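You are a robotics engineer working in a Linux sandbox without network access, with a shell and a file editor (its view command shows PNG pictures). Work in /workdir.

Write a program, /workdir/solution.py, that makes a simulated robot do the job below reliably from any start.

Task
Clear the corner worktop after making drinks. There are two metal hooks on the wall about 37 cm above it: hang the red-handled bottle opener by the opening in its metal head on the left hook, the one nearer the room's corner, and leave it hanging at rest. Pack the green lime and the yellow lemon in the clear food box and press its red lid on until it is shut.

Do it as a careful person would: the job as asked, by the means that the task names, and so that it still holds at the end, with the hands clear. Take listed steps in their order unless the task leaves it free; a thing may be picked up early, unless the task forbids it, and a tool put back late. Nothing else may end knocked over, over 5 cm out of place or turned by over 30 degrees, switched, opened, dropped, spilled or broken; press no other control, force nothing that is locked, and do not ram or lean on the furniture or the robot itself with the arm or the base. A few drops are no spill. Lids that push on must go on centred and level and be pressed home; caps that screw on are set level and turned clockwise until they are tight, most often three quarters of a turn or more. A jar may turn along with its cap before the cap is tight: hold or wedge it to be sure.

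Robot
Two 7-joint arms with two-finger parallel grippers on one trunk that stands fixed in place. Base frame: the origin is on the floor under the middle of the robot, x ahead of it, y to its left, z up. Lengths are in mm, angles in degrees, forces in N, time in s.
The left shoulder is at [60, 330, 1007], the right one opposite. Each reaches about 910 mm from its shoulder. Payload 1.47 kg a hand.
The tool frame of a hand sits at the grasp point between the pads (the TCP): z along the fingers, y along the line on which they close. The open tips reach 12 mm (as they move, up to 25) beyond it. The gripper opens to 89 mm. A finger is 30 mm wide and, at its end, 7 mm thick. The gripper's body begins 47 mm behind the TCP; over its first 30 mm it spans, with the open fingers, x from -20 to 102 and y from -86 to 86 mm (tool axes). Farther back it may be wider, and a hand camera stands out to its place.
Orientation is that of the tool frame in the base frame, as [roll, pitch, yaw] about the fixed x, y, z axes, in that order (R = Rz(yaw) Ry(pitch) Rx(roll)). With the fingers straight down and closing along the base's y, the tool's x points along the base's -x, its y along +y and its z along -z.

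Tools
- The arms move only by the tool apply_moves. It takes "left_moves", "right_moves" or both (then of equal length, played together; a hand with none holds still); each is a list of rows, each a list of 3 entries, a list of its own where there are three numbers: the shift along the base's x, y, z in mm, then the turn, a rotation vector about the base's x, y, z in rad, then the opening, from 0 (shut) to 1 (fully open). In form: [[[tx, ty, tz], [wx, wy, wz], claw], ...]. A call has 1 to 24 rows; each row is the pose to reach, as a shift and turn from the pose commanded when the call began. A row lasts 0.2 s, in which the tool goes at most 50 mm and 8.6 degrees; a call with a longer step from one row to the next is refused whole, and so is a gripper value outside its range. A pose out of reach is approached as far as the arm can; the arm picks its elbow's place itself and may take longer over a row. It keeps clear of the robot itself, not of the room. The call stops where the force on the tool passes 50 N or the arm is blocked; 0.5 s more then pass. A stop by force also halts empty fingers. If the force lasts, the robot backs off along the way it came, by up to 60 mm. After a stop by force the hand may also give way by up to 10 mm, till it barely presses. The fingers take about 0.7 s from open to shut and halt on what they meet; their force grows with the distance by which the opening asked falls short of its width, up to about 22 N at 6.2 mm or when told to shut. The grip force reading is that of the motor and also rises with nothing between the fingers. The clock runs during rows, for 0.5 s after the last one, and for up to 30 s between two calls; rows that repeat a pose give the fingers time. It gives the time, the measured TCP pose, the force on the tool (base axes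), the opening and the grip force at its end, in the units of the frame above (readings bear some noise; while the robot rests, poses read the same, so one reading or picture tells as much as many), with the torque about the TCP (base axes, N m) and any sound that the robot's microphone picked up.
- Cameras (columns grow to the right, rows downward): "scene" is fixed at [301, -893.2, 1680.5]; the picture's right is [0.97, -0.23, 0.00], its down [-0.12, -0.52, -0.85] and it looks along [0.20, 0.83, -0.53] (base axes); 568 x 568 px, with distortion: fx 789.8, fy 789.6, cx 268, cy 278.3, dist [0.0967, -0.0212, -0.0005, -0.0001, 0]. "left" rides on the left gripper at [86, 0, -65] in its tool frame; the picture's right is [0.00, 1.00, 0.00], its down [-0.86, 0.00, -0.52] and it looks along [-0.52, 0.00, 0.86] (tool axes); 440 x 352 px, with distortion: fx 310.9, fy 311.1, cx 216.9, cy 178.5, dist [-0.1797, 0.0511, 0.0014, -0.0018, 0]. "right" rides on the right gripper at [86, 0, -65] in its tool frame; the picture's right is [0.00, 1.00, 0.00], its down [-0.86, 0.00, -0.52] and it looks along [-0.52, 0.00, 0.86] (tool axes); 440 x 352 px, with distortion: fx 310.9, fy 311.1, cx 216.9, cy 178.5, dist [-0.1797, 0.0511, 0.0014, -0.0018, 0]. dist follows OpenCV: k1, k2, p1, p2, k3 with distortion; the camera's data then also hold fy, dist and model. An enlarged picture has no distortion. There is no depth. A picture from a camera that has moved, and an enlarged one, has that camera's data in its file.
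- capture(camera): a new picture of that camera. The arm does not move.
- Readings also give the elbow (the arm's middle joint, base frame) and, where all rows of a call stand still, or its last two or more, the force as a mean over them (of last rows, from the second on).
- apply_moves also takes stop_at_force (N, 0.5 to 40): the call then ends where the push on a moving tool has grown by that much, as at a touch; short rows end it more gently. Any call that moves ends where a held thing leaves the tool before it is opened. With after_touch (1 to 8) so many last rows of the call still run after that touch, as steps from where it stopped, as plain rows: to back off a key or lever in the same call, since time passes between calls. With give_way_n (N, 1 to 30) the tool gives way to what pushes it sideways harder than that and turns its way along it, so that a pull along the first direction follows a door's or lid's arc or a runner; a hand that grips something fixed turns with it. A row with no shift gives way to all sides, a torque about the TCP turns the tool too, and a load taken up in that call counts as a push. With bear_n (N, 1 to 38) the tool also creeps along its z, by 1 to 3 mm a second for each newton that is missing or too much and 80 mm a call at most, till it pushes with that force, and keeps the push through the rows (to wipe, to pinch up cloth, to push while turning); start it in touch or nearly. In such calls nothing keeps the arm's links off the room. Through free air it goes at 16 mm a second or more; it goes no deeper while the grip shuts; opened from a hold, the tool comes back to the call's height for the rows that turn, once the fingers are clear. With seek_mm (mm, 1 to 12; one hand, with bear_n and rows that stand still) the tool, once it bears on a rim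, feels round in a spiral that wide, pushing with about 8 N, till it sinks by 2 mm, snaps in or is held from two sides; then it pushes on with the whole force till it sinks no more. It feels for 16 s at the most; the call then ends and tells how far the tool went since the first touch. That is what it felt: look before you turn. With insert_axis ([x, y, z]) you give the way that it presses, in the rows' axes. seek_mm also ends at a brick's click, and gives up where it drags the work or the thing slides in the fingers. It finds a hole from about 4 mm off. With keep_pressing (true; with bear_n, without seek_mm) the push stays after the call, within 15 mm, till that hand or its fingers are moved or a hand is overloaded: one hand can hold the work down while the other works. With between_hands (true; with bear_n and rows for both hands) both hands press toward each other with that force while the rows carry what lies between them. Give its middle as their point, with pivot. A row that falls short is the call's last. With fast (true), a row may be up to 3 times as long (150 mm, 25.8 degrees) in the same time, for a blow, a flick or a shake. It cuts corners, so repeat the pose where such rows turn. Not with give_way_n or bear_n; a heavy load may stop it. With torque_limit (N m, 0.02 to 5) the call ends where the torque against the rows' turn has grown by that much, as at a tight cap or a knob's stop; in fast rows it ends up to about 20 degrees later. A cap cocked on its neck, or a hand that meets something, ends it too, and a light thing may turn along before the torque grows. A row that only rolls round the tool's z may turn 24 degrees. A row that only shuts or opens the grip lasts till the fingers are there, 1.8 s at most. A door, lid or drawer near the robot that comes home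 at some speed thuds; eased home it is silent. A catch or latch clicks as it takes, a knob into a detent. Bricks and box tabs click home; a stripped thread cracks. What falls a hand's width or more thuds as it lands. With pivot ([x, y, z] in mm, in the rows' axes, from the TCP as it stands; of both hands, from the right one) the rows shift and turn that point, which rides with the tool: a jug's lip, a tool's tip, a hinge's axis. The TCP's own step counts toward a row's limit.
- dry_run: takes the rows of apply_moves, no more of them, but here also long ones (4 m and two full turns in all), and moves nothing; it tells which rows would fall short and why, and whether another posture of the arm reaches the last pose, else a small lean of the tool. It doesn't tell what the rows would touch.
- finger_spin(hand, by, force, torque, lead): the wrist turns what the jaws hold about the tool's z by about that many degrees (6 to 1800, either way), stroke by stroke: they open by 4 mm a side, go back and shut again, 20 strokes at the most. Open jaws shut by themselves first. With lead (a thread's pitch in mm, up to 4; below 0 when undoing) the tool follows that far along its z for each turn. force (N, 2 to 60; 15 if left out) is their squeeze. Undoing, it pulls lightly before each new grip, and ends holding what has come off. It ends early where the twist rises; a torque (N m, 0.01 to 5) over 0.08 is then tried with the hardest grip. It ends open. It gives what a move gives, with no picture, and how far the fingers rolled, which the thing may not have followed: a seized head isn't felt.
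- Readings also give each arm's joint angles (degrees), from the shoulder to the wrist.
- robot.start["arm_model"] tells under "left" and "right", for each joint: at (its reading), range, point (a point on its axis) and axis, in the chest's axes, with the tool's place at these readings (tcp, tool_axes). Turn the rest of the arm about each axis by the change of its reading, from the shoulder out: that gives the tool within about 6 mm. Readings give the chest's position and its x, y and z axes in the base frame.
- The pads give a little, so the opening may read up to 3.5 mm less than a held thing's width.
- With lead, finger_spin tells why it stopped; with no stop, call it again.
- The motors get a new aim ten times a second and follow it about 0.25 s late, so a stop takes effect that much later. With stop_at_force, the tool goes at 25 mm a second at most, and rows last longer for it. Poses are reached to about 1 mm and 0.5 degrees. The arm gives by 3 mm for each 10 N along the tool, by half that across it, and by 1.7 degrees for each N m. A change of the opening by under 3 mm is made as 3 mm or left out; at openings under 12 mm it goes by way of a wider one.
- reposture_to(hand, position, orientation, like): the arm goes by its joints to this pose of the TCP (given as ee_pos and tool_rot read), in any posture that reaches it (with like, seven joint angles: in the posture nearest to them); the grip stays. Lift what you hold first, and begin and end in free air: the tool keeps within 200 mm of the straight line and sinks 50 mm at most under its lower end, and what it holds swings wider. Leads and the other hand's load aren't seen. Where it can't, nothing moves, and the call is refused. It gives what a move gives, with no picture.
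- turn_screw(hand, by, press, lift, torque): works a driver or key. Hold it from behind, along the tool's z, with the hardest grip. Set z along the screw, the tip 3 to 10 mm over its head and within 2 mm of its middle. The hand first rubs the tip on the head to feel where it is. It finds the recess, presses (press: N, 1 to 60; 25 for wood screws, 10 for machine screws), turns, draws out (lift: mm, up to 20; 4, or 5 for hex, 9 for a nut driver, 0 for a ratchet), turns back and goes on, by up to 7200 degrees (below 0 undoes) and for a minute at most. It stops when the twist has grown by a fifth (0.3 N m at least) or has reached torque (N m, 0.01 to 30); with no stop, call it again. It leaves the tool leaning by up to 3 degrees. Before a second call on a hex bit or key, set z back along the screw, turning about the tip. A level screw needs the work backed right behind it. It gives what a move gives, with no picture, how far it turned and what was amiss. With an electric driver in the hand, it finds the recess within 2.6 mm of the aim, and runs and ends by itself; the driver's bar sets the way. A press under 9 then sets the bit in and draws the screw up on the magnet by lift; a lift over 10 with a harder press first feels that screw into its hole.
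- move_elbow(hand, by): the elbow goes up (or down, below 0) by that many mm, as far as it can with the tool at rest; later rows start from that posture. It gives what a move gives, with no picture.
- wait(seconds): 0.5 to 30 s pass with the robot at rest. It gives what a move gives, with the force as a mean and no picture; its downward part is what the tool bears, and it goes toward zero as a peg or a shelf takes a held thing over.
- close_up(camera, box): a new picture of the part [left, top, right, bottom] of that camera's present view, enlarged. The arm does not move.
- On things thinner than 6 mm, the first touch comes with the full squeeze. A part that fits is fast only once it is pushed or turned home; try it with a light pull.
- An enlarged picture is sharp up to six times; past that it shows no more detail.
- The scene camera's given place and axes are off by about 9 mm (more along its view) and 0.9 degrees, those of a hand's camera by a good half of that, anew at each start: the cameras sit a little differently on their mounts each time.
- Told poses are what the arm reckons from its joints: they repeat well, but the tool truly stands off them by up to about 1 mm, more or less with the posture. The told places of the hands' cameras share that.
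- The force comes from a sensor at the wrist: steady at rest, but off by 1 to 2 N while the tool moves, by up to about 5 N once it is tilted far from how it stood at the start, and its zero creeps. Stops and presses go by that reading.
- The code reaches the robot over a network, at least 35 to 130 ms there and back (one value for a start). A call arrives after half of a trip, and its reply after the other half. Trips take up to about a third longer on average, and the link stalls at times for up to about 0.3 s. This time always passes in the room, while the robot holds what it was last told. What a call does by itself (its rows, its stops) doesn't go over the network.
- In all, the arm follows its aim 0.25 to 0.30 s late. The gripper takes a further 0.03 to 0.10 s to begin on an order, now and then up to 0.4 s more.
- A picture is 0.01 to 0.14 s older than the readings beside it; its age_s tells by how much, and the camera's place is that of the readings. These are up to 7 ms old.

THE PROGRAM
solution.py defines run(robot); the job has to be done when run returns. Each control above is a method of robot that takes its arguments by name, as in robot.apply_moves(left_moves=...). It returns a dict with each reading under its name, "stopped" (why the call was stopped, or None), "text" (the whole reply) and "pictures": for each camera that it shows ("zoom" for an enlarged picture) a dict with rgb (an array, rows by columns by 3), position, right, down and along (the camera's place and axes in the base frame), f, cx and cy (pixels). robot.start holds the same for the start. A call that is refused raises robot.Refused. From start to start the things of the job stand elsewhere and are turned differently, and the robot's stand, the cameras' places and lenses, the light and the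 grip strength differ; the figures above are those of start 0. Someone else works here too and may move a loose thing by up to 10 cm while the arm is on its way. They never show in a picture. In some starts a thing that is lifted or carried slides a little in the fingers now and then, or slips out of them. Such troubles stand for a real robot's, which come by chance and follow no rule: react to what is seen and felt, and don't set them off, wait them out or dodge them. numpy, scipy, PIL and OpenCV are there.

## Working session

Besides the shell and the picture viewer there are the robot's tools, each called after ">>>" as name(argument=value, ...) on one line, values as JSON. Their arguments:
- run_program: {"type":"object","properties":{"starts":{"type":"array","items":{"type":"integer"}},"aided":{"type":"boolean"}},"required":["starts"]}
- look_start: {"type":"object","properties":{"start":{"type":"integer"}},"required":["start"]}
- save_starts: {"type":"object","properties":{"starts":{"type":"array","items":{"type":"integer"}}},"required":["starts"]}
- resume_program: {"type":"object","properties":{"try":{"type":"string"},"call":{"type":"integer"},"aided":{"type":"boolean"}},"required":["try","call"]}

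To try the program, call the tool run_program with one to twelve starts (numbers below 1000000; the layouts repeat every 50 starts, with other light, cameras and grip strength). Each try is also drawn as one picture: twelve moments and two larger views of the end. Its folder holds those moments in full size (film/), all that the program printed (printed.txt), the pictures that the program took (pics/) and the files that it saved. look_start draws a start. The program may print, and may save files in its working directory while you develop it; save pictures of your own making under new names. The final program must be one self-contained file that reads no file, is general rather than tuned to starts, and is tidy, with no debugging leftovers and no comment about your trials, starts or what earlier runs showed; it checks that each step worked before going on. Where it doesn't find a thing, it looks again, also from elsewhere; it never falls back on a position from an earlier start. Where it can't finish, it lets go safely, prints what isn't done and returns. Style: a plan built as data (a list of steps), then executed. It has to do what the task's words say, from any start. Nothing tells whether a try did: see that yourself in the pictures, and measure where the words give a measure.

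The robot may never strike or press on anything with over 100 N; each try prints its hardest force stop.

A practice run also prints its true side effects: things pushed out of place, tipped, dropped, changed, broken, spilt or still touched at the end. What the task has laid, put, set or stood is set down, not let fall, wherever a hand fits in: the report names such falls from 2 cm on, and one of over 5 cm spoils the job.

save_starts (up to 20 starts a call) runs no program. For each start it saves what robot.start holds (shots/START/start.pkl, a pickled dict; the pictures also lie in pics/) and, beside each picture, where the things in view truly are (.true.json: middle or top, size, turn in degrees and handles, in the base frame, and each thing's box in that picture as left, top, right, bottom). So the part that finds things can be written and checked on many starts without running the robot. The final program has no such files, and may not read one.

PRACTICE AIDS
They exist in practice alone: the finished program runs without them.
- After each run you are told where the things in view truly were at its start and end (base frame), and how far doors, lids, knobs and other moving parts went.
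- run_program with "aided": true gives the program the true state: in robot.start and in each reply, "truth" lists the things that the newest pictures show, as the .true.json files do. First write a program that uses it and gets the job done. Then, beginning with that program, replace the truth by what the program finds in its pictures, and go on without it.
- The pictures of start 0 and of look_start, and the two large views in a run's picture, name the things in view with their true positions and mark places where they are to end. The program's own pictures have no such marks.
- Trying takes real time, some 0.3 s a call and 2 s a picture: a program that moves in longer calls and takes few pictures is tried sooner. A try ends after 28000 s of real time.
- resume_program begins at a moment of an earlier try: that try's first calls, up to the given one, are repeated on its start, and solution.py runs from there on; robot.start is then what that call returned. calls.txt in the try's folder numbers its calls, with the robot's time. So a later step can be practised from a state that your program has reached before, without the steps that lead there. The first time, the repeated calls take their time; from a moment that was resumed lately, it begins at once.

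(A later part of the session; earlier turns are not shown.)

View /workdir/tmp/e0.png

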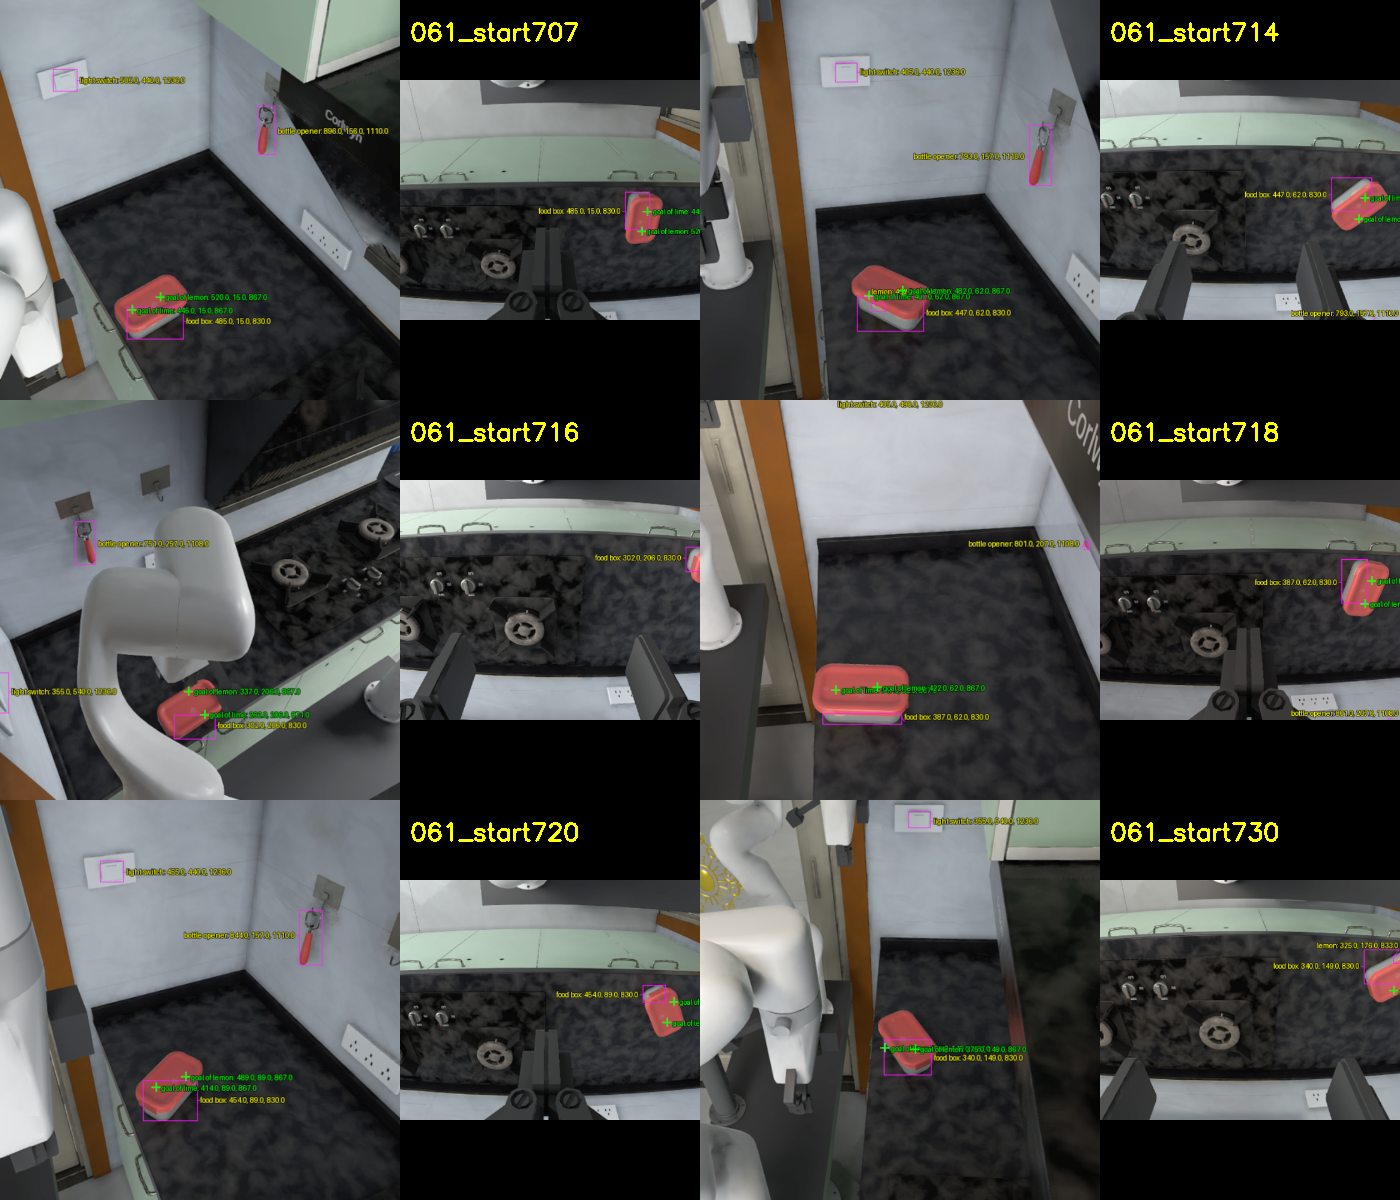

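View /workdir/tmp/e1.png

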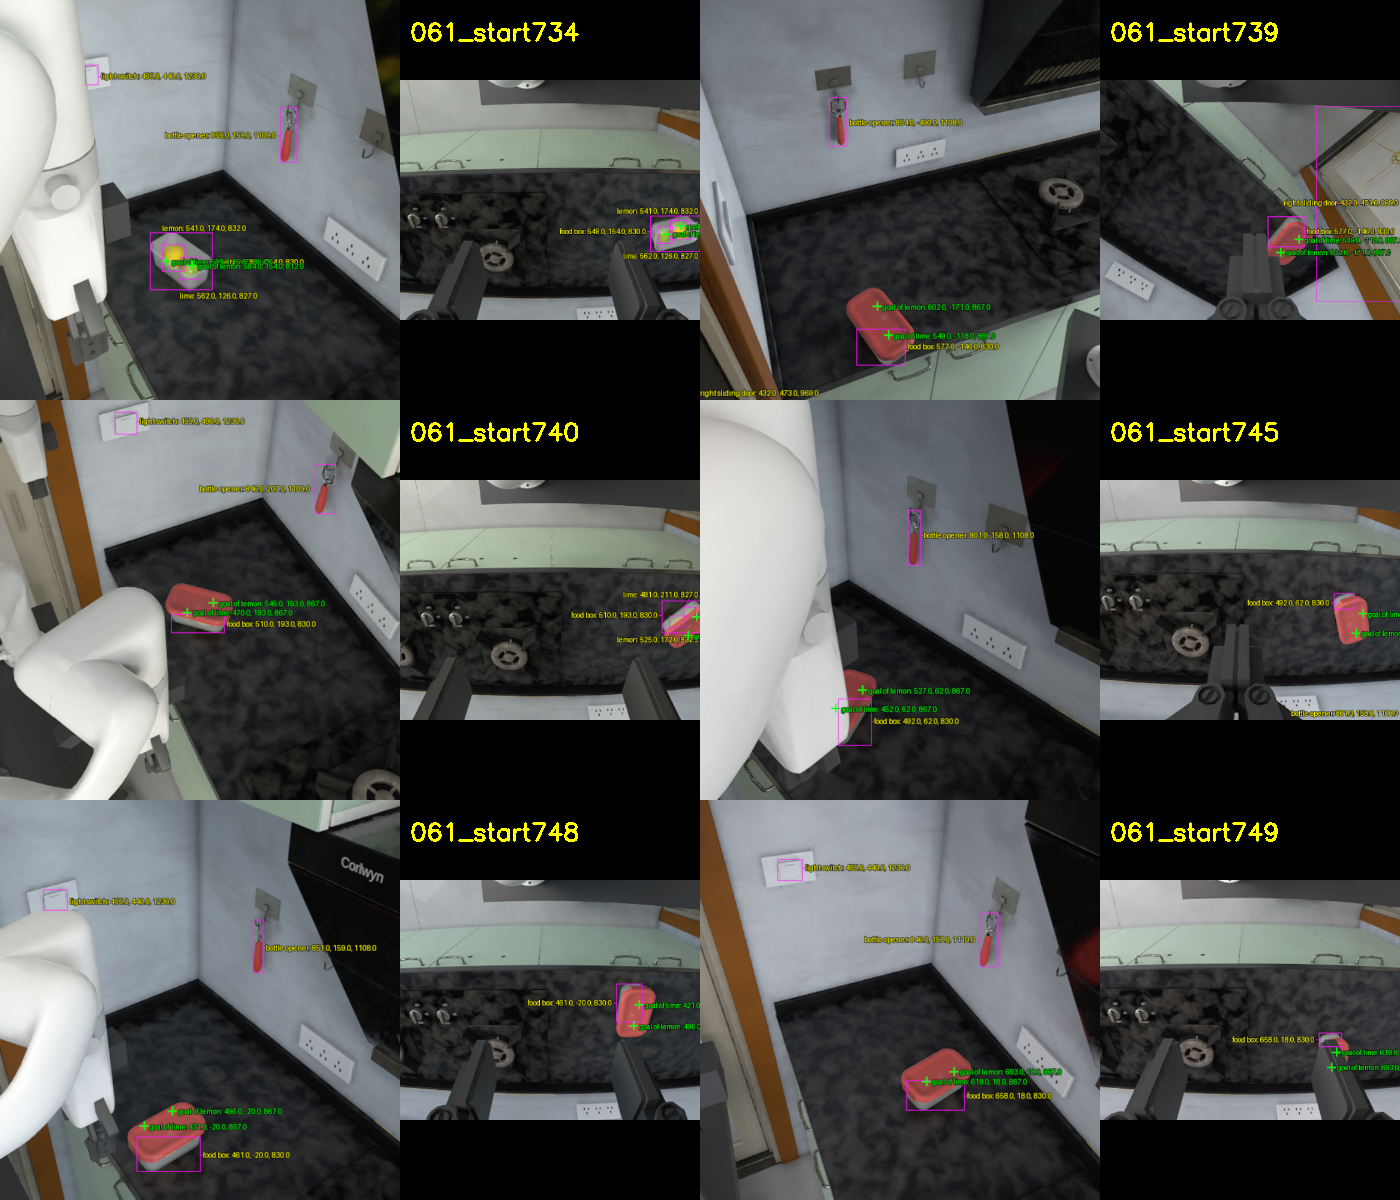

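View /workdir/tmp/m1.png

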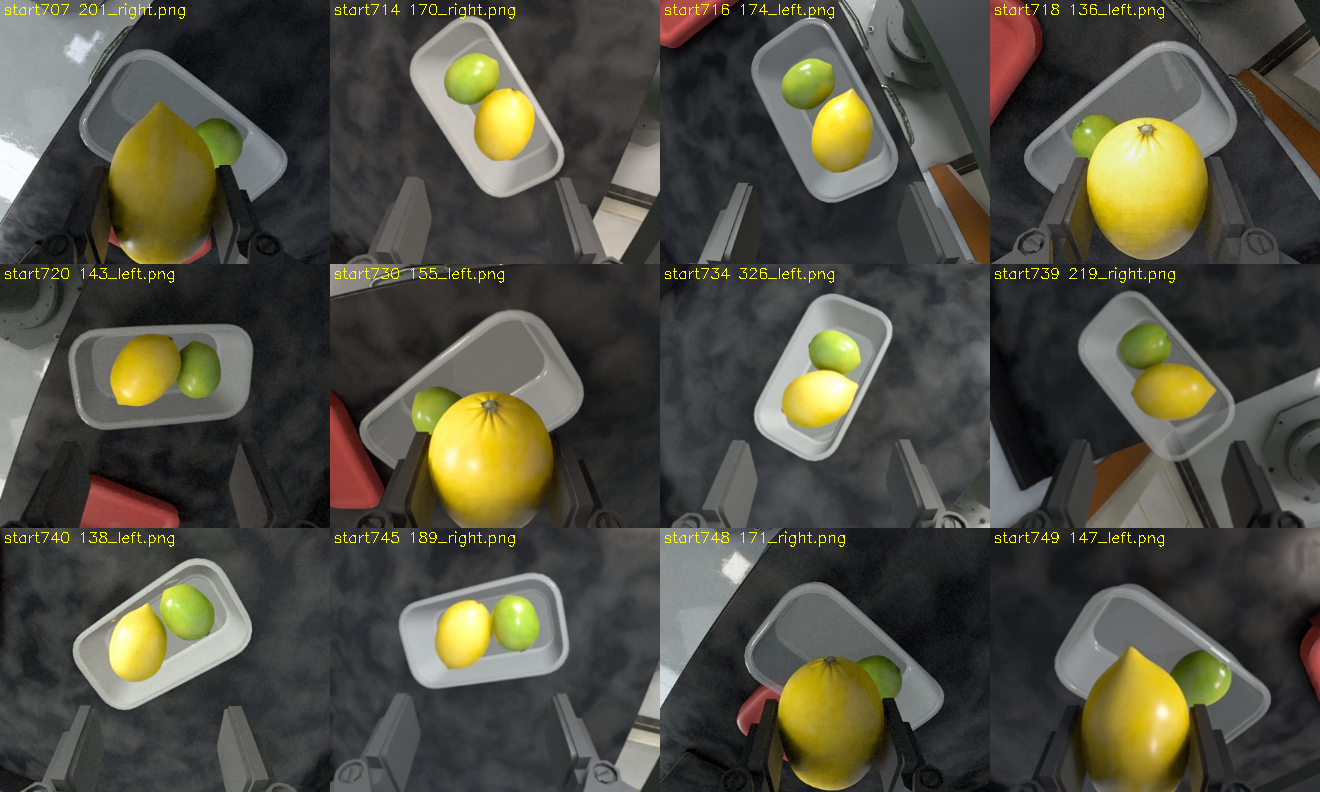

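View /workdir/tmp/m3.png

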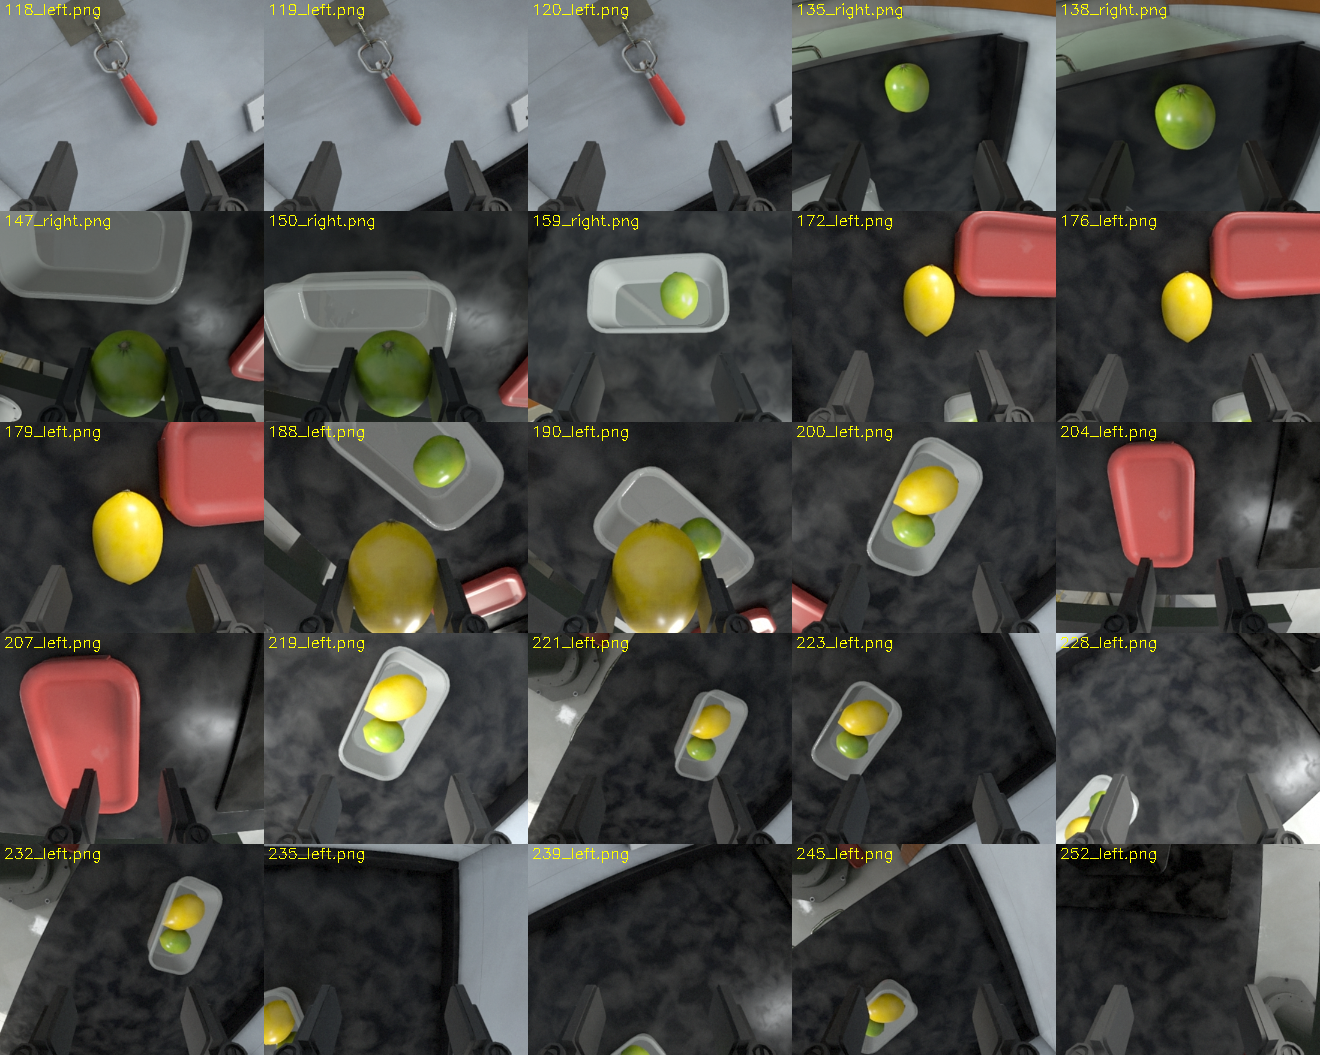

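```bash
cd /workdir; cat src/80_steps.py
```

```text
# ---------------------------------------------------------------- getting one's bearings

def find_corner(cell):
    if cell.room:
        for arm in cell.arms.values():
            arm.glide(Pose(arm.pose.p, turn(0.3 * Z) @ arm.pose.R))
            arm.rest = arm.q
            cell.overviews.append(cell.look(arm))
    found = find_room(cell.overviews)
    cell.room = found.pose
    if found.support < 0.15:
        raise Setback("the corner of the worktop is not to be made out")


def ready_arm(side, cell):
    """Measure where the arm's camera sits, look the corner over with it and choose a place for the arm to rest."""
    arm, room = cell.arms[side], cell.room
    arm.grip(FULL_OPENING)
    y = {"left": -200, "right": -420}[side] + cell.rng.uniform(-60, 60)
    arm.move(views(room.outer([0, y, 240]), [room.R @ [1, s, -0.2] for s in (0, 0.4)], (280, 380, 480))
             + views(room.outer([y / 2 - 130, 0, 240]), [room.R @ [s, 1, -0.2] for s in (0.4, 1)], (280, 380)))
    found = measure_mount(cell.look(arm))
    arm.mount = found.pose if found.support > SURE else CAMERA_MOUNT
    if found.support <= SURE:
        raise Setback(f"the {side} fingers are not to be made out")
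    slants = [room.R @ [x, y, -1] for x, y in ((0.5, 0.5), (0.6, 0), (1, 0.5), (1, 0))]
    arm.move(views(room.outer([-200, -200, 0]), slants, (480, 560)))
    cell.overviews.append(cell.look(arm))
    cell.room = fit_room([picture for picture in cell.overviews if picture.arm in cell.ready], room, 25).pose
    outward = 1 if side == "left" else -1
    arm.move([(0, [Pose(np.array([x, outward * y, 1300.0]), axes(-Z, -X))]) for x, y in ((250, 350), (200, 280))])
    arm.rest = arm.q


def find_things(cell):
    if not cell.ready:
        raise Setback("neither arm is ready")
    for thing, picture in product(THINGS, cell.overviews):
        if thing not in cell.poses:
            cell.spot(picture, thing, 0.7)


# ---------------------------------------------------------------- the bottle opener

RING_BAR = 67.0         # where, along the opener, its head bears on the hook
HANGING = Pose(np.array([-20.0, 0, -114]), axes(-X, Z))
# The head's way onto the hook, from the middle of the plate: into the wall, up, and the opener's lean in degrees.
THREADING = [(-80, 5, 55), (-22, -5, 55), (-22, -40, 55), (-21, -41, 32), (-21, -41, 8), (-20, -56, 8)]


def find_left_hook(cell):
    room = cell.room

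    def look_at(target, slants, distance):
        ways = views(target, [room.R @ [1, y, z] for y, z in product(slants, (0, -0.3))], [distance])
        return cell.look_from(lambda arm: ways, target)

    # The plates mirror the room, so that from some sides they look like the wall: each attempt takes another side.
    slant = (0, 0.35, -0.3)[cell.tries[PLATE] % 3] + cell.rng.uniform(-0.1, 0.1)
    cell.tries[PLATE] += 1
    plates = find_hooks(look_at(room.outer([0, cell.rng.uniform(-420, -340), 410]), (slant, slant / 2), 430), room)
    if not plates or plates[0].gap(plates[-1])[0] < 100:
        raise Setback("the two hooks are not to be seen")
    pictures = [look_at(plates[0].p, slants, 200) for slants in ((-0.5, -0.2), (0.3, 0.6))]
    found = fit(pictures, PLATE.parts, plates[0], ON_WALL, 10, PLATE.roughness)
    if found.merit < SURE:
        raise Setback("the left hook is not to be made out")
    cell.hook = Pose(found.pose.p, room.R)
    cell.room = room @ Pose((room.inner(found.pose.p)[0] - BACK_WALL) * X)


def hanging_ways(cell, in_hand):
    if in_hand.R[0, 0] < 0:
        return []
    ways = []
    for swing in (0, -0.25, 0.25):
        poses = [cell.hook @ level([x, 0, z], swing) @ Pose(np.zeros(3), about(1, np.radians(lean)) @ HANGING.R)
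                 @ Pose(-RING_BAR * X) @ in_hand.inverse() for x, z, lean in THREADING]
        if cell.clearances(np.array([moved(pose, hand_balls(45)) for pose in poses]), THINGS)[0] > 5:
            ways.append((4 * abs(swing), poses + approach(poses[-1])[1::-1]))
    return ways


def thread(arm, way):
    """Pass the opener's head over the hook and lower it. Tells whether the hook bears it; if not, backs out."""
    way_out = []
    try:
        for before, pose in zip(way, way[1:-1]):
            way_out.insert(0, before)
            if arm.feel(pose, 3, 5) > 3:
                return False
        way_out.insert(0, way[-2])
        if arm.feel(way[-1], 1.5, 1) < 1.5:
            return False
        way_out = []
        return True
    finally:
        arm.retreat(way_out)


def hang_opener(cell):
    arm = pick_up(cell, OPENER, partial(hanging_ways, cell))
    for _ in range(3):
        arm.move(hanging_ways(cell, arm.in_hand))
        cell.look(arm)
        if thread(arm, arm.move(hanging_ways(cell, arm.in_hand))[:len(THREADING)]):
            let_go(cell, arm, 24)
            return back_away(arm)
    raise Setback("the opener does not get onto the hook")


def opener_hangs(cell):
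    if OPENER in cell.poses and cell.poses[OPENER].p[2] < WORKTOP_HEIGHT + 2 * CLUTTER_HEIGHT:
        return False
    pose = cell.poses[OPENER] = cell.hook @ HANGING
    ways = views(pose.p, [cell.room.R @ [1, y, -0.3] for y in (0, -0.4, 0.4)], [260])
    picture = cell.look_from(lambda arm: ways, pose.p)
    for count in range(20):
        found = fit([picture], OPENER.parts[:1], pose, (8, 15, 5, 0, 0.05, 0.2), 20, OPENER.roughness)
        if found.merit < SURE or found.pose.gap(cell.poses[OPENER])[0] > 25:
            break
        if count and found.pose.gap(pose)[0] < 1:
            return True
        pose, picture = found.pose, cell.look(picture.arm)
    cell.lose(OPENER, cell.missing.get(OPENER, pose))
    return False


# ---------------------------------------------------------------- the fruit

RELEASE_GAP = 6.0
# How high over the box's floor each fruit is let go: lower down, the fingers have no room to open.
RELEASE_HEIGHT = {LIME: 3.0, LEMON: 10.0}


def placings(cell, fruit, in_hand, width, height):
    """Tool poses that hold a fruit that high over the box's floor, the best for each turn of the hand: (cost, pose)."""
    box = cell.poses[BOX]
    others = [moved(box.inverse() @ cell.poses[other], other.balls) for other in FRUIT
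              if other is not fruit and other in cell.poses and cell.in_box(cell.poses[other].p)]
    fingers = hand_balls(width + RELEASE_GAP)[len(PALM_BALLS):]
    places = np.mgrid[-45:46:1.5, -3:3.1:1.5, :1].reshape(3, -1).T
    middle = (BOX_FLOOR - BOX.half[2] + fruit.half[2]) * Z
    found = []
    for yaw in np.radians([90 * k + a for k in range(4) for a in (0, 10, 37, 41, 45, 49, 53, 80)]):
        R = about(2, yaw) @ FINGERS_DOWN
        tool = Pose(middle + height * Z - R @ in_hand.p, R)
        balls = np.vstack([moved(level(middle, (tool @ in_hand).yaw), fruit.balls), moved(tool, fingers)])
        points = balls[:, :3] + places[:, None]
        distance = np.minimum.reduce([tub_distance(points)] + [ball_distance(other, points) + 1 for other in others])
        room = (distance - balls[:, 3]).min(axis=1)
        cost = 0.25 * np.maximum(3 - room, 0) ** 2
        if fruit is LIME and not others:
            cost += 0.4 * np.maximum(33 - np.abs(places[:, 0]), 0) + 4 * (abs(np.cos(yaw)) > 0.3)
        else:
            cost += 0.05 * np.maximum(np.abs(places[:, 0]) - 22, 0)
        for end in (-1, 1):
            k = np.where(end * places[:, 0] >= 0, cost - 0.001 * room, np.inf).argmin()
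            if room[k] > -2.5:
                found.append((cost[k], box @ tool.shifted(places[k])))
    return found


def packing_ways(cell, fruit, in_hand, width=None, height=None):
    """Ways from a pose with a view of the box, over it and down into it.

    The lemon has to go in about as it lay: tipped or rolled, it stands too high for the lid.
    """
    if fruit is LEMON and abs(in_hand.R[2, 2]) < 0.9:
        return []
    ways = []
    for cost, tool in placings(cell, fruit, in_hand, width or fruit.width - 2.5, height or RELEASE_HEIGHT[fruit]):
        ahead = tool.inner(cell.poses[BOX].p)[0]
        lookout = tool.shifted((LIFT + 15) * Z + (ahead - 65) * tool.R[:, 0])
        cost += brink(cell, [lookout @ in_hand]) / 3 - ahead / 100
        ways.append((cost, [lookout, tool.shifted((LIFT - 10) * Z), tool]))
    return sorted(ways, key=lambda way: way[0])[:24]


def box_stays(cell, arm, least=SURE):
    """Look at the box and what is in it. Tells whether it is about where it was; if it is not seen, looks again."""
    before = cell.poses[BOX]
    packed = {fruit: before.inverse() @ cell.poses[fruit] for fruit in FRUIT
              if fruit in cell.poses and cell.in_box(cell.poses[fruit].p)}
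    picture = cell.look(arm)
    if not cell.spot(picture, BOX, least):
        arm.move([(rise / -100, [arm.pose.shifted(rise * Z)]) for rise in (140, 90, 40)])
        picture = cell.look(arm)
        if not cell.spot(picture, BOX):
            cell.lose(BOX, before)
            raise Setback("the food box is not to be seen")
        before = None
    for fruit, pose in packed.items():
        cell.poses[fruit] = cell.poses[BOX] @ pose
        cell.spot(picture, fruit, 0.7)
    return before is not None and np.all(np.less(cell.poses[BOX].gap(before), (12, 0.12)))


def lower_into_box(cell, arm, height):
    """Lower a fruit into the box and let go. Tells whether that was done; if not, it is held over the box again."""
    fruit = arm.held
    way = arm.move(packing_ways(cell, fruit, arm.in_hand, arm.width, height))
    for least in (SURE, 0.45):
        if not box_stays(cell, arm, least):
            return False
        ways = packing_ways(cell, fruit, arm.in_hand, arm.width, height) or [(0, way)]
        way = min(ways, key=lambda other: other[0] + np.dot(other[1][-1].gap(way[-1]), (0.05, 3)))[1]
        arm.move([(0, way[1:])])
    try:
        if arm.feel(way[-1], 2.5) > 7:
            return False
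        if not let_go(cell, arm, RELEASE_GAP):
            arm.grip(0)
            arm.held = fruit
            del cell.poses[fruit]
        return not arm.held
    finally:
        arm.retreat([way[1]])


def fetch_box(cell, things):
    """See that the box stands where an arm can bring each of the things to it."""
    def choices(thing):
        onward = partial(covering_ways, cell) if thing is LID else partial(packing_ways, cell, thing)
        return [(hold.in_hand, onward(hold.in_hand)) for hold in holds(thing) if hold.cost == 0]

    def in_reach(thing):
        return any(Space(arm, thing.width, moved(in_hand, thing.balls)).best_way(ways, arm.q)[1]
                   for in_hand, ways in choices(thing) for arm in cell.ready)

    for _ in range(5):
        cell.find(BOX)
        if not any(ways for _, ways in choices(things[0])):
            raise Setback(f"the food box has no room for the {things[0].name}")
        if all(map(in_reach, things)):
            return
        drag(cell, BOX, handy_pull(cell, BOX))
    raise Setback("the food box stays out of reach")


def pack(fruit, cell):
    fetch_box(cell, (fruit, LID))
    arm = pick_up(cell, fruit, partial(packing_ways, cell, fruit))
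    if not any(lower_into_box(cell, arm, RELEASE_HEIGHT[fruit] + more) for more in (0, 0, 3, 6, 12)):
        raise Setback(f"the {fruit.name} does not get down into the box")
    cell.poses[fruit] = cell.laid(fruit, cell.poses[fruit])


def is_packed(fruit, cell):
    """Whether the fruit lies in the box, and if it is the first, leaves room for the second."""
    cell.find(BOX)
    picture = cell.look_down(cell.poses[BOX].p, (240, 290))
    cell.survey(picture, fruit)
    for thing in (BOX, fruit):
        if not cell.spot(picture, thing, 0.7):
            cell.lose(thing, cell.poses.get(thing) or cell.missing[thing])
            cell.find(thing)
    if not cell.in_box(cell.poses[fruit].p) or cell.poses[fruit].p[2] > cell.poses[BOX].p[2] + 10:
        return False
    if LEMON in cell.poses and cell.in_box(cell.poses[LEMON].p):
        return True
    upright = min(holds(LEMON), key=lambda hold: hold.cost)
    return any(cost < 2 for cost, _ in placings(cell, LEMON, upright.in_hand, LEMON.width - 2.5, RELEASE_HEIGHT[LEMON]))


# ---------------------------------------------------------------- the lid

SEATED = 31.0           # the lid's middle above the box's, when it lies on but is not yet shut
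LID_HINGE = np.array([0, 47.0, -3])     # where the lid's free side meets the box's rim
# The lid's way onto the box: how far beyond its place, how high, and how many degrees its held side is raised.
# From a view of the box it comes down beyond it and is drawn on: its tabs and its free side square the box up.
COVERING = [(92, 80, 0), (58, 24, 8), (58, 2.5, 8), (-3, 2.5, 8), (-2.3, 2.5, 0), (-2.3, -OVERSHOOT, 0), (-2.3, 45, 0)]


def covering_ways(cell, in_hand):
    in_hand = in_hand @ level(np.zeros(3), np.pi * (in_hand.inverse().p[1] > 0))
    ways = [[cell.poses[BOX] @ level(SEATED * Z, yaw) @ Pose(LID_HINGE + [0, y, z], turn(-np.radians(raised) * X))
             @ Pose(-LID_HINGE) for y, z, raised in COVERING] for yaw in (0, np.pi)]
    return [(brink(cell, poses), [pose @ in_hand.inverse() for pose in poses]) for poses in ways]


def slide_lid_on(cell, arm, slack):
    """Lay the lid on the box, where the lemon may keep it up by slack mm, and let go.

    Tells whether that was done; if not, the lid is held over the box again.
    """
    arm.move(covering_ways(cell, arm.in_hand))
    if not box_stays(cell, arm, 0.5):
        return False
    way = min((poses for _, poses in covering_ways(cell, arm.in_hand)), key=lambda poses: poses[0].gap(arm.pose)[1])
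    arm.glide(way[1])
    try:
        if any(arm.feel(pose, 5, 4) > 4 for pose in way[2:-2]) or not -3 < arm.feel(way[-2], 2, 2) - OVERSHOOT < slack:
            return False
        cell.look(arm)
        if (arm.pose @ arm.in_hand).R[2, 2] < np.cos(slack / 60):
            return False
        let_go(cell, arm, 12)
        return True
    finally:
        arm.retreat([arm.pose.shifted((way[-1].p[2] - arm.pose.p[2]) * Z)])


def put_lid_on(cell):
    fetch_box(cell, (LID,))
    arm = pick_up(cell, LID, partial(covering_ways, cell))
    if not any(slide_lid_on(cell, arm, slack) for slack in (3, 4, 5, 6)):
        raise Setback("the lid does not settle on the box")


def lid_lies_on(cell, slack=6.0):
    if BOX in cell.poses:
        seated = cell.poses[BOX] @ Pose(SEATED * Z)
        picture = cell.look_down(seated.p, (220, 280))
        found = best_fit([picture], LID, either_way(LID, seated), (12, 12, 2, 0.05, 0.05, 0.15), 20)
        off = seated.inner(found.pose.p)
        centred = np.all(np.abs(off) < (8, 12, 6))
        if found.merit > SURE and centred and off[2] < slack and found.pose.R[2, 2] > np.cos(slack / 60):
            cell.poses[LID], cell.poses[BOX] = found.pose, cell.laid(BOX, found.pose)
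            return True
    if LID in cell.poses and not lies_flat(LID, cell.poses[LID]):
        cell.lose(LID, cell.poses[LID])
    return False


def press_lid(cell):
    """Press the lid's middle with the shut fingers, harder each time, till it snaps and stays shut."""
    top = cell.poses[BOX].outer((SEATED + RECESS) * Z)
    tools = [Pose(top, about(2, yaw) @ FINGERS_DOWN).backed(tip_reach(0)) for yaw in np.arange(8) * np.pi / 4]
    ways = [(0, [tool.backed(50), tool.backed(-OVERSHOOT)]) for tool in tools]
    arm = handiest_arm(cell, ways)
    arm.grip(0)
    above, deepest = arm.move(ways)
    if not stays(cell, arm, LID, 8):
        raise Setback("the food box has been moved")
    try:
        for forces in ((20, 30, 38), (38,), (38,), (38,)):
            if not -4 < arm.feel(deepest, 2, 2) - OVERSHOOT < 7:
                raise Setback("the lid does not lie level on the box")
            for force in forces:
                if not cell.shut:
                    arm.rows([arm.pose] * 12, bear_n=force)
            arm.glide(deepest.backed(25), 3)
            arm.call("wait", seconds=2)
            if cell.shut:
                return
        raise Setback("the lid does not stay shut")
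    finally:
        arm.retreat([above.backed(30)])


def is_shut(cell):
    return cell.shut


def stays_shut(cell):
    cell.call("wait", seconds=10)
    return cell.shut


def put_box_back(cell):
    """If the box has been drawn or pushed from its place, slide it back by its lid."""
    if not cell.box_home:
        return
    for _ in range(5):
        if not lid_lies_on(cell):
            cell.find(LID)
            cell.poses[BOX] = cell.laid(BOX, cell.poses[LID])
        before = cell.poses[BOX]
        gap = (cell.box_home.p - before.p) * [1, 1, 0]
        if np.linalg.norm(gap) < 30:
            return
        pull = unit(gap) * min(np.linalg.norm(gap) - 10, LONGEST_PULL)
        if drag(cell, LID, pull):
            cell.poses[BOX] = before.shifted(pull)
    raise Setback("the food box does not get back to its place")


def withdraw_hands(cell):
    for arm in sorted(cell.arms.values(), key=lambda arm: arm.resting):
        arm.withdraw()


# ---------------------------------------------------------------- the plan

@dataclass
class Step:
    name: str
    act: Callable
    check: Callable = None      # a look at the result, where the act does not check it itself
    needs: str = None           # the step that must have worked before
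    recheck: Callable = None    # after a failure, a look at whether that earlier step has to be done again


PLAN = [
    Step("find the corner", find_corner),
    Step("ready the right arm", partial(ready_arm, "right"), needs="find the corner"),
    Step("ready the left arm", partial(ready_arm, "left"), needs="find the corner"),
    Step("look the worktop over", find_things, needs="find the corner"),
    Step("find the left hook", find_left_hook, needs="look the worktop over"),
    Step("hang the bottle opener", hang_opener, opener_hangs, "find the left hook"),
    Step("pack the lime", partial(pack, LIME), partial(is_packed, LIME), "look the worktop over"),
    Step("pack the lemon", partial(pack, LEMON), partial(is_packed, LEMON), "pack the lime", partial(is_packed, LIME)),
    Step("put the lid on", put_lid_on, lid_lies_on, "pack the lemon"),
    Step("press the lid shut", press_lid, needs="put the lid on", recheck=partial(lid_lies_on, slack=2.5)),
    Step("put the food box back", put_box_back, needs="press the lid shut"),
    Step("leave the lid shut", withdraw_hands, stays_shut, "press the lid shut", is_shut),
    Step("withdraw the hands", withdraw_hands, needs="find the corner"),
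]
ATTEMPTS = 8
SPARE_ATTEMPTS = 18     # for attempts that end because something slips out of the hand


def tried(action, *arguments):
    """Do something, and say what stood in the way if it did not work. Tells whether it worked."""
    try:
        return action(*arguments) is not False
    except Exception as setback:
        print(f"Setback: {setback}.")
        return False


def attempt(cell, action):
    """Try an action, and set down what a hand still holds afterward."""
    worked = tried(action, cell)
    for arm in cell.arms.values():
        if arm.held:
            tried(set_down, cell, arm)
    return worked


def carry_out(cell, step):
    earlier = next((other for other in PLAN if other.name == step.needs), None)
    count, slips = 0, cell.slips
    while count < ATTEMPTS + min(cell.slips - slips, SPARE_ATTEMPTS):
        count += 1
        worked = attempt(cell, step.act)
        if attempt(cell, step.check) if step.check else worked:
            return True
        if step.recheck and not attempt(cell, step.recheck) and not carry_out(cell, earlier):
            break
    return False


def run(robot):
    cell, done = Cell(robot), {None}
    for step in PLAN:
        if step.needs in done and carry_out(cell, step):
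            done.add(step.name)
        else:
            print(f"Not done: {step.name}.")
```

```bash
cd /workdir; cat src/70_handle.py
```

```text
# ---------------------------------------------------------------- picking up and setting down

LIFT = 85.0
OVERSHOOT = 6.0         # how far a move that feels for a touch aims beyond it
LONGEST_PULL = 90.0
WRIST_BALLS = chain((0, 0, -165), (0, 0, -240), 46, 2)
HANDY_PLACE = np.array([480.0, 50, WORKTOP_HEIGHT])
RECESS = 4.4            # the floor of the lid's recess above its middle
# Where on each thing the finger tips may bear to draw it nearer, the best place first.
DRAG_POINTS = {BOX: [(0, 0, -26)], LID: [(0, 0, RECESS)], UPTURNED: [(0, 0, -3)],
               LIME: [(0, 0, 23)], LEMON: [(0, 0, 28)], OPENER: [(53, 0, -6), (-15, 0, 10)]}


@dataclass(eq=False)
class Hold:
    """A way to grip a thing."""
    cost: float
    tool: Pose              # in the thing's frame
    width: float            # how far the fingers must open to get round it
    twist: Pose             # how the shutting fingers turn or shift it

    @property
    def in_hand(self):
        return self.tool.inverse() @ self.twist


def leaning_holds(thing, point, depth, rolls, pitches, skews):
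    """Holds with the finger tips up to depth beyond a point of the thing, but clear of the worktop."""
    point = np.array(point, float)
    for roll, pitch, skew in product(*({*angles, *np.negative(angles)} for angles in (rolls, pitches, skews))):
        slant = np.radians(skew)
        if thing is OPENER:
            width = (thing.width + 31 * abs(np.sin(slant))) / np.cos(slant)
        else:
            width, slant = np.hypot(thing.width * np.cos(slant), 2 * thing.half[0] * np.sin(slant)), 0
        fingers = np.vstack([hand_balls(width + more) for more in (0, 10)])
        for yaw in (skew, skew + 180):
            R = Rotation.from_euler("ZXY", [yaw, roll, pitch], degrees=True).as_matrix() @ FINGERS_DOWN
            tool = Pose(point, R).backed(tip_reach(thing.width) - depth)
            balls = moved(tool, fingers)
            short = max((balls[:, 3] - balls[:, 2]).max() + 1.3 - thing.half[2], 0) / -R[2, 2]
            if short <= max(depth - 3, 0):
                cost = 0.05 * abs(roll) + 0.06 * abs(pitch) + (skew != 0) + 0.03 * abs(skew) + 4 * (depth < 0)
                yield Hold(cost, tool.backed(short), width, level(point, slant) @ Pose(-point))


@cache
def holds(thing):
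    if thing is OPENER:
        return list(leaning_holds(thing, (-15, 0, 0), 9.5, (0, 10), (0, 15, 30, 45), (0, 20, 40)))
    if thing is UPTURNED:
        # By a tab. A hand that leans toward its camera can turn the lid over; an upright one can only move it.
        tips = [(cost, level([x, 3 * side, 1 + 9 * lean], side * np.pi / 2) @ Pose(np.zeros(3), about(1, lean)))
                for x, side in product((-83.2, 83.2), (-1, 1)) for cost, lean in ((0, 0.66), (10, 0))]
        return [Hold(cost, tip @ Pose(tip_reach(0) * Z, FINGERS_DOWN), thing.width, Pose(np.zeros(3)))
                for cost, tip in tips]
    if thing is LID:
        # By the rim. The outer finger has to meet it first: the inner one would tip the lid and ride over the rim.
        rim = [Hold(hold.cost, hold.tool, hold.width + 6, Pose(-3 * side * Y))
               for x, side in product((12, -12), (-1, 1))
               for hold in leaning_holds(thing, (x, 39.5 * side, 5), 0, (0,), (0, 12), (0,))]
        return [hold for hold in rim if hold.in_hand.p[0] < 0]
    if thing is LIME:
        return list(leaning_holds(thing, (0, 0, 0), 8, (0, 15, 30), (0, 12, 30, 45), (0, 30, 60, 90)))
    # Where the lemon lies along a wall, only a shallow hold keeps the farther finger above the upstand.
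    return [*leaning_holds(thing, (0, 0, 0), 8, (0, 15, 30), (0, 12, 30, 45), (0,)),
            *leaning_holds(thing, (0, 0, 0), -1, (40,), (0, 15, 30), (0,))]


def approach(tool):
    """The poses on the way to a grip, and the one to which the thing is lifted."""
    return [tool.backed(50).shifted(65 * Z), tool.backed(50), tool, tool.shifted(LIFT * Z)]


@dataclass
class Grasp:
    arm: Arm
    hold: Hold
    opening: float


def crowding(cell, tool, opening, ignore, more_balls=NO_LOAD):
    """What it costs that the hand comes near to walls and loose things on its way to this pose."""
    balls = [moved(tool.backed(distance), hand_balls(opening)) for distance in (0, 15, 30, 50)]
    walls, loose = np.subtract(cell.clearances(np.vstack(balls + [more_balls]), ignore), (cell.wariness, 0))
    return 0.1 * (max(7 - walls, 0) ** 2 + max(5 - loose, 0) ** 2) if walls > 3 and loose > -6 else np.inf


def hold_crowding(cell, thing, hold, opening):
    """The same for a hold, which is ruled out if the fingers would catch anything else with the thing."""
    pose = cell.poses[thing]
    between = np.mgrid[-12:13:12, -opening / 2:opening / 2:2, -17:0:14].reshape(3, -1).T + tip_reach(opening) * Z
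    if cell.clearances(moved(pose @ hold.tool, np.insert(between, 3, 0, axis=1)), [thing])[1] < 0:
        return np.inf
    swept = moved(pose.shifted(3 * Z) @ hold.twist, thing.balls) if hold.twist.yaw else NO_LOAD
    return crowding(cell, pose @ hold.tool, opening, [thing], swept)


def choose_grasp(cell, thing, onward):
    """The best grasp from which the thing can go one of the ways that onward gives for its pose in the hand."""
    options = []
    for hold in holds(thing):
        crowd, spare = min((hold_crowding(cell, thing, hold, hold.width + spare) + (22 - spare) / 8, spare)
                           for spare in (22, 15, 10))
        options.append((hold.cost + crowd + cell.tries[hold] / 2, hold, hold.width + spare))
    least, best = np.inf, None
    for cost, hold, opening in sorted(options, key=lambda option: option[0]):
        ways = None
        for arm in cell.ready:
            if cost + 2 * GOOD_POSTURE >= least:
                return best
            reach, posture = Space(arm, opening, NO_LOAD).best_posture(approach(cell.poses[thing] @ hold.tool), arm.q)
            if cost + reach < least:
                ways = onward(hold.in_hand) if ways is None else ways
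                loaded = Space(arm, thing.width, moved(hold.in_hand, thing.balls))
                more, poses, _ = loaded.best_way(ways, posture, least - cost - reach)
                if poses:
                    least, best = cost + reach + more, Grasp(arm, hold, opening)
    return best


def stays(cell, arm, thing, within):
    """Look at a thing and what lies near it. Tells whether it is still within that many mm of where it was."""
    picture, before = cell.look(arm), cell.poses[thing]
    cell.survey(picture, thing)
    if not cell.spot(picture, thing):
        cell.lose(thing, before)
        return False
    if thing is LIME:       # so round that its turn is hardly to be seen
        cell.poses[thing] = Pose(cell.poses[thing].p, before.R)
    distance, angle = cell.poses[thing].gap(before)
    return distance < within and angle < 0.5


def take(cell, thing, grasp):
    """Grip and lift a thing. Tells whether that was done; it is not if the thing or a neighbour has been moved."""
    arm, hold = grasp.arm, grasp.hold
    crowd = hold_crowding(cell, thing, hold, grasp.opening)
    arm.grip(grasp.opening)
    way_out = arm.move([(0, approach(cell.poses[thing] @ hold.tool))])[:1]
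    try:
        for within in (15, 8):
            before = cell.poses[thing]
            if not stays(cell, arm, thing, within):
                return False
            if hold_crowding(cell, thing, hold, grasp.opening) > crowd + 2:
                if thing is LID or np.any(np.greater(cell.poses[thing].gap(before), (4, 0.1))):
                    return False
                cell.poses[thing] = before
                if hold_crowding(cell, thing, hold, grasp.opening) > crowd + 5:
                    return False
            above, near, tool, lifted = approach(cell.poses[thing] @ hold.tool)
            if not arm.can_follow([near, tool, lifted]):
                return False
            way_out = [near, above]
            if arm.feel(near, 5, 10) > 2.5:
                raise Setback(f"something is in the way above the {thing.name}")
        cell.tries[hold] += 1
        overshoot = 0 if thing is not LID else OVERSHOOT if lies_flat(LID, cell.poses[LID]) else 1.5
        if arm.feel(tool.backed(-overshoot), 1.5 if thing is LID else 4) > overshoot + 4:
            cell.wariness = min(cell.wariness + 4, 12)
            raise Setback(f"the fingers do not get round the {thing.name}")
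        arm.grip(0)
        if abs(arm.width - thing.width) > 0.28 * thing.width + 1:
            arm.grip(grasp.opening)
            cell.lose(thing, cell.poses[thing])
            raise Setback(f"the fingers did not catch the {thing.name}")
        arm.held, arm.in_hand = thing, arm.pose.inverse() @ cell.poses.pop(thing) @ hold.twist
        way_out = [arm.pose.shifted(LIFT * Z)]
    finally:
        arm.retreat(way_out, 22)
    return True


def let_go(cell, arm, spare):
    """Open the hand by that much. Tells whether there was room for that."""
    cell.poses[arm.held], arm.held = arm.pose @ arm.in_hand, None
    arm.grip(min(arm.width + spare, FULL_OPENING))
    return arm.width > arm.aim - 2


def back_away(arm):
    arm.retreat(approach(arm.pose)[1::-1])


def brink(cell, poses):
    """What it costs to carry a thing through these poses, so near to the worktop's front edge."""
    room = min(cell.room.inner(pose.p)[0] for pose in poses) + WORKTOP_DEPTH
    return 6 * ramp(room, 150, 25) if room > 25 else np.inf


def toppling(in_hand):
    """How the upturned lid is stood on its long edge, from lying, so that it falls over the right way up."""
    side = -np.round(in_hand.R[2, 1])
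    return Pose(np.array([0, 25 * side, 39.5 * abs(side)]), turn(np.radians(112) * side * X))


def slipping_out(tool):
    """Where the fingers go from under the toppling lid."""
    ahead = tool.R[:, 2] * [1, 1, 0]
    return Pose(tool.p - 100 * ahead, axes(ahead - Z, tool.R[:, 0]))


def setting_ways(cell, thing, in_hand):
    """Ways to set a thing down on a free place of the worktop where it is easy to take again."""
    places = []
    unsure = [pose.p for other, pose in cell.missing.items()
              if other is not shapes(thing)[0] and not cell.poses.keys() & set(shapes(other))]
    for x, y, yaw in product(range(-430, -150, 40), range(-650, -130, 40), np.arange(8) * np.pi / 4):
        pose = thing.lying(level(cell.room.outer([x, y, thing.half[2]]), yaw))
        free = cell.clearances(moved(pose, thing.balls), [thing])[1]
        if free > 20:
            cost = np.linalg.norm(pose.p - HANDY_PLACE) / 100 + max(60 - free, 0) / 20
            cost += sum(4 * ramp(np.linalg.norm((pose.p - place)[:2]), 240, 140) for place in unsure)
            if thing is OPENER:
                cost += 1 - np.cos(yaw - cell.room.yaw)
            if thing is UPTURNED:
                cost += brink(cell, [pose]) + 3 * np.cos(yaw) ** 2 + max(140 - free, 0) / 30
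            cost += 2 * sum(pose.gap(other)[0] < 60 and pose.gap(other)[1] < 1 for other in cell.set_places[thing])
            places.append((cost, pose))
    ways = []
    for cost, pose in sorted(places, key=lambda place: place[0])[:96]:
        tool = (pose @ toppling(in_hand) if thing is UPTURNED else pose) @ in_hand.inverse()
        poses = [tool.shifted(LIFT * Z), *approach(tool)[2::-1]]
        if thing is UPTURNED:
            poses[1:] = [tool.shifted(40 * Z), *approach(slipping_out(tool))[2::-1]]
        ways.append((cost + crowding(cell, tool, thing.width + 16, [thing], moved(tool, WRIST_BALLS)), poses))
    return ways


def set_down(cell, arm):
    """Lower the load onto a free place, or where there is no way to one, straight down, and let go on touch."""
    thing = arm.held
    try:
        arm.move(setting_ways(cell, thing, arm.in_hand))
    except Setback:
        if not arm.held:
            raise
    height = (arm.pose @ arm.in_hand).p[2] - WORKTOP_HEIGHT - thing.half[2]
    arm.feel(arm.pose.shifted(-(height + 2 * OVERSHOOT) * Z), 2)
    let_go(cell, arm, 16)
    cell.poses[thing] = cell.laid(thing, cell.poses[thing])
    cell.set_places[thing].append(cell.poses[thing])
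    if thing is UPTURNED:
        cell.lose(thing, cell.poses[thing])
        arm.glide(slipping_out(arm.pose), 8)
    back_away(arm)


def handiest_arm(cell, ways):
    """The arm that is best placed to go one of the ways with shut, empty fingers."""
    return min(cell.ready, key=lambda arm: Space(arm, 0, NO_LOAD).best_way(ways, arm.q)[0] + arm.resting)


def leans(thing, pose):
    return thing in LIDS and pose.R[2, 2] < 0.95


def handy_pull(cell, thing):
    """A shift that draws a thing toward the robot, or off what it leans on, and past its neighbours."""
    pose = cell.poses[thing]
    gap = cell.room.outer(np.clip(cell.room.inner(HANDY_PLACE), -400, -200)) - pose.p
    if leans(thing, pose):
        gap = FAR * pose.R[:, 2]
    best = unit(gap * [1, 1, 0]) * np.clip(np.linalg.norm(gap[:2]), 40, LONGEST_PULL)
    own = [thing, *FRUIT] if thing is BOX else [thing]
    least = min(cell.clearances(moved(pose, thing.balls), own)[1], 3) - 1

    def cost(pull):
        swept = np.array([moved(pose.shifted(part * pull), thing.balls) for part in (0.25, 0.5, 0.75, 1)])
        walls, loose = cell.clearances(swept + [0, 0, 25, 0], cell.poses)[0], cell.clearances(swept, own)[1]
        return (np.linalg.norm(pull - best) / np.linalg.norm(best) + max(20 - walls, 0) / 10 + max(15 - loose, 0) / 10
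                + 10 * (loose < least) + min(brink(cell, [pose.shifted(pull)]) / 3, 20))

    pulls = [part * about(2, swing) @ best for part in (1, 0.7, 0.45) for swing in np.arange(16) * np.pi / 8]
    return min(pulls, key=cost)


def dragging_ways(cell, thing, pull):
    pose, ways = cell.poses[thing], []
    points = DRAG_POINTS[thing]
    if leans(thing, pose):
        points = [(*np.clip(-80 * unit(pose.R[2, :2]), (-66, -31), (66, 31)), points[0][2])]
    for lean, swing, quarters in product((0.2, 0.45, 0.75), np.arange(8) * np.pi / 4, range(4)):
        bearing = np.arctan2(pull[1], pull[0]) + swing
        R = about(2, bearing) @ about(1, lean) @ about(2, quarters * np.pi / 2) @ FINGERS_DOWN
        balls = moved(Pose(np.zeros(3), R), hand_balls(0))
        lowest = balls[balls[:, 2] < balls[:, 2].min() + 0.1].mean(axis=0)
        for rank, point in enumerate(points):
            tool = Pose(pose.outer(point) - lowest[:3] + lowest[3] * Z, R)
            cost = lean + 4 * rank + quarters % 2 + crowding(cell, tool.shifted(3 * Z + pull), 0, cell.poses)
            cost += crowding(cell, tool.shifted(3 * Z), 0, FRUIT if thing is BOX else [thing])
            if leans(thing, pose):      # the fingers have to point down its slope, to catch its lower rim
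                cost += 8 * ramp(R[:, 2] @ unit(pull), 0.4, 0) + crowding(cell, tool.shifted(10 * Z), 0, ())
            ways.append((cost, approach(tool)[:3] + approach(tool.shifted(pull))[2::-1]))
    return ways


def drag(cell, thing, pull):
    """Shift a thing under the tips of the shut fingers. Tells whether that was done; not if it has been moved."""
    ways = dragging_ways(cell, thing, pull)
    arm = handiest_arm(cell, ways)
    arm.grip(0)
    near, start = arm.move(ways)[1:3]
    pose = cell.poses[thing]
    if not stays(cell, arm, thing, 6):
        return False
    if thing in (BOX, *LIDS):
        cell.box_home = cell.box_home or cell.poses.get(BOX)
    try:
        cell.lose(thing, pose)
        arm.feel(near, 3, 10)
        arm.feel(start.backed(-OVERSHOOT), 2)
        arm.rows([arm.pose.shifted(part ** 2 * pull) for part in np.linspace(0, 1, 24)], bear_n=5)
        cell.lose(thing, pose.shifted(pull))
    finally:
        back_away(arm)
    return True


def pick_up(cell, thing, onward):
    """Pick a thing up so that it can go its way. If no grasp allows that, move it to a handier place first."""
    for count in range(7):
        shape = cell.find(thing)
        suited = shape is thing and choose_grasp(cell, thing, onward)
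        grasp = suited or choose_grasp(cell, shape, partial(setting_ways, cell, shape))
        if grasp is None or count == 4:
            drag(cell, shape, handy_pull(cell, shape))
        elif take(cell, shape, grasp):
            if suited:
                return grasp.arm
            set_down(cell, grasp.arm)
    raise Setback(f"the {thing.name} could not be picked up")
```

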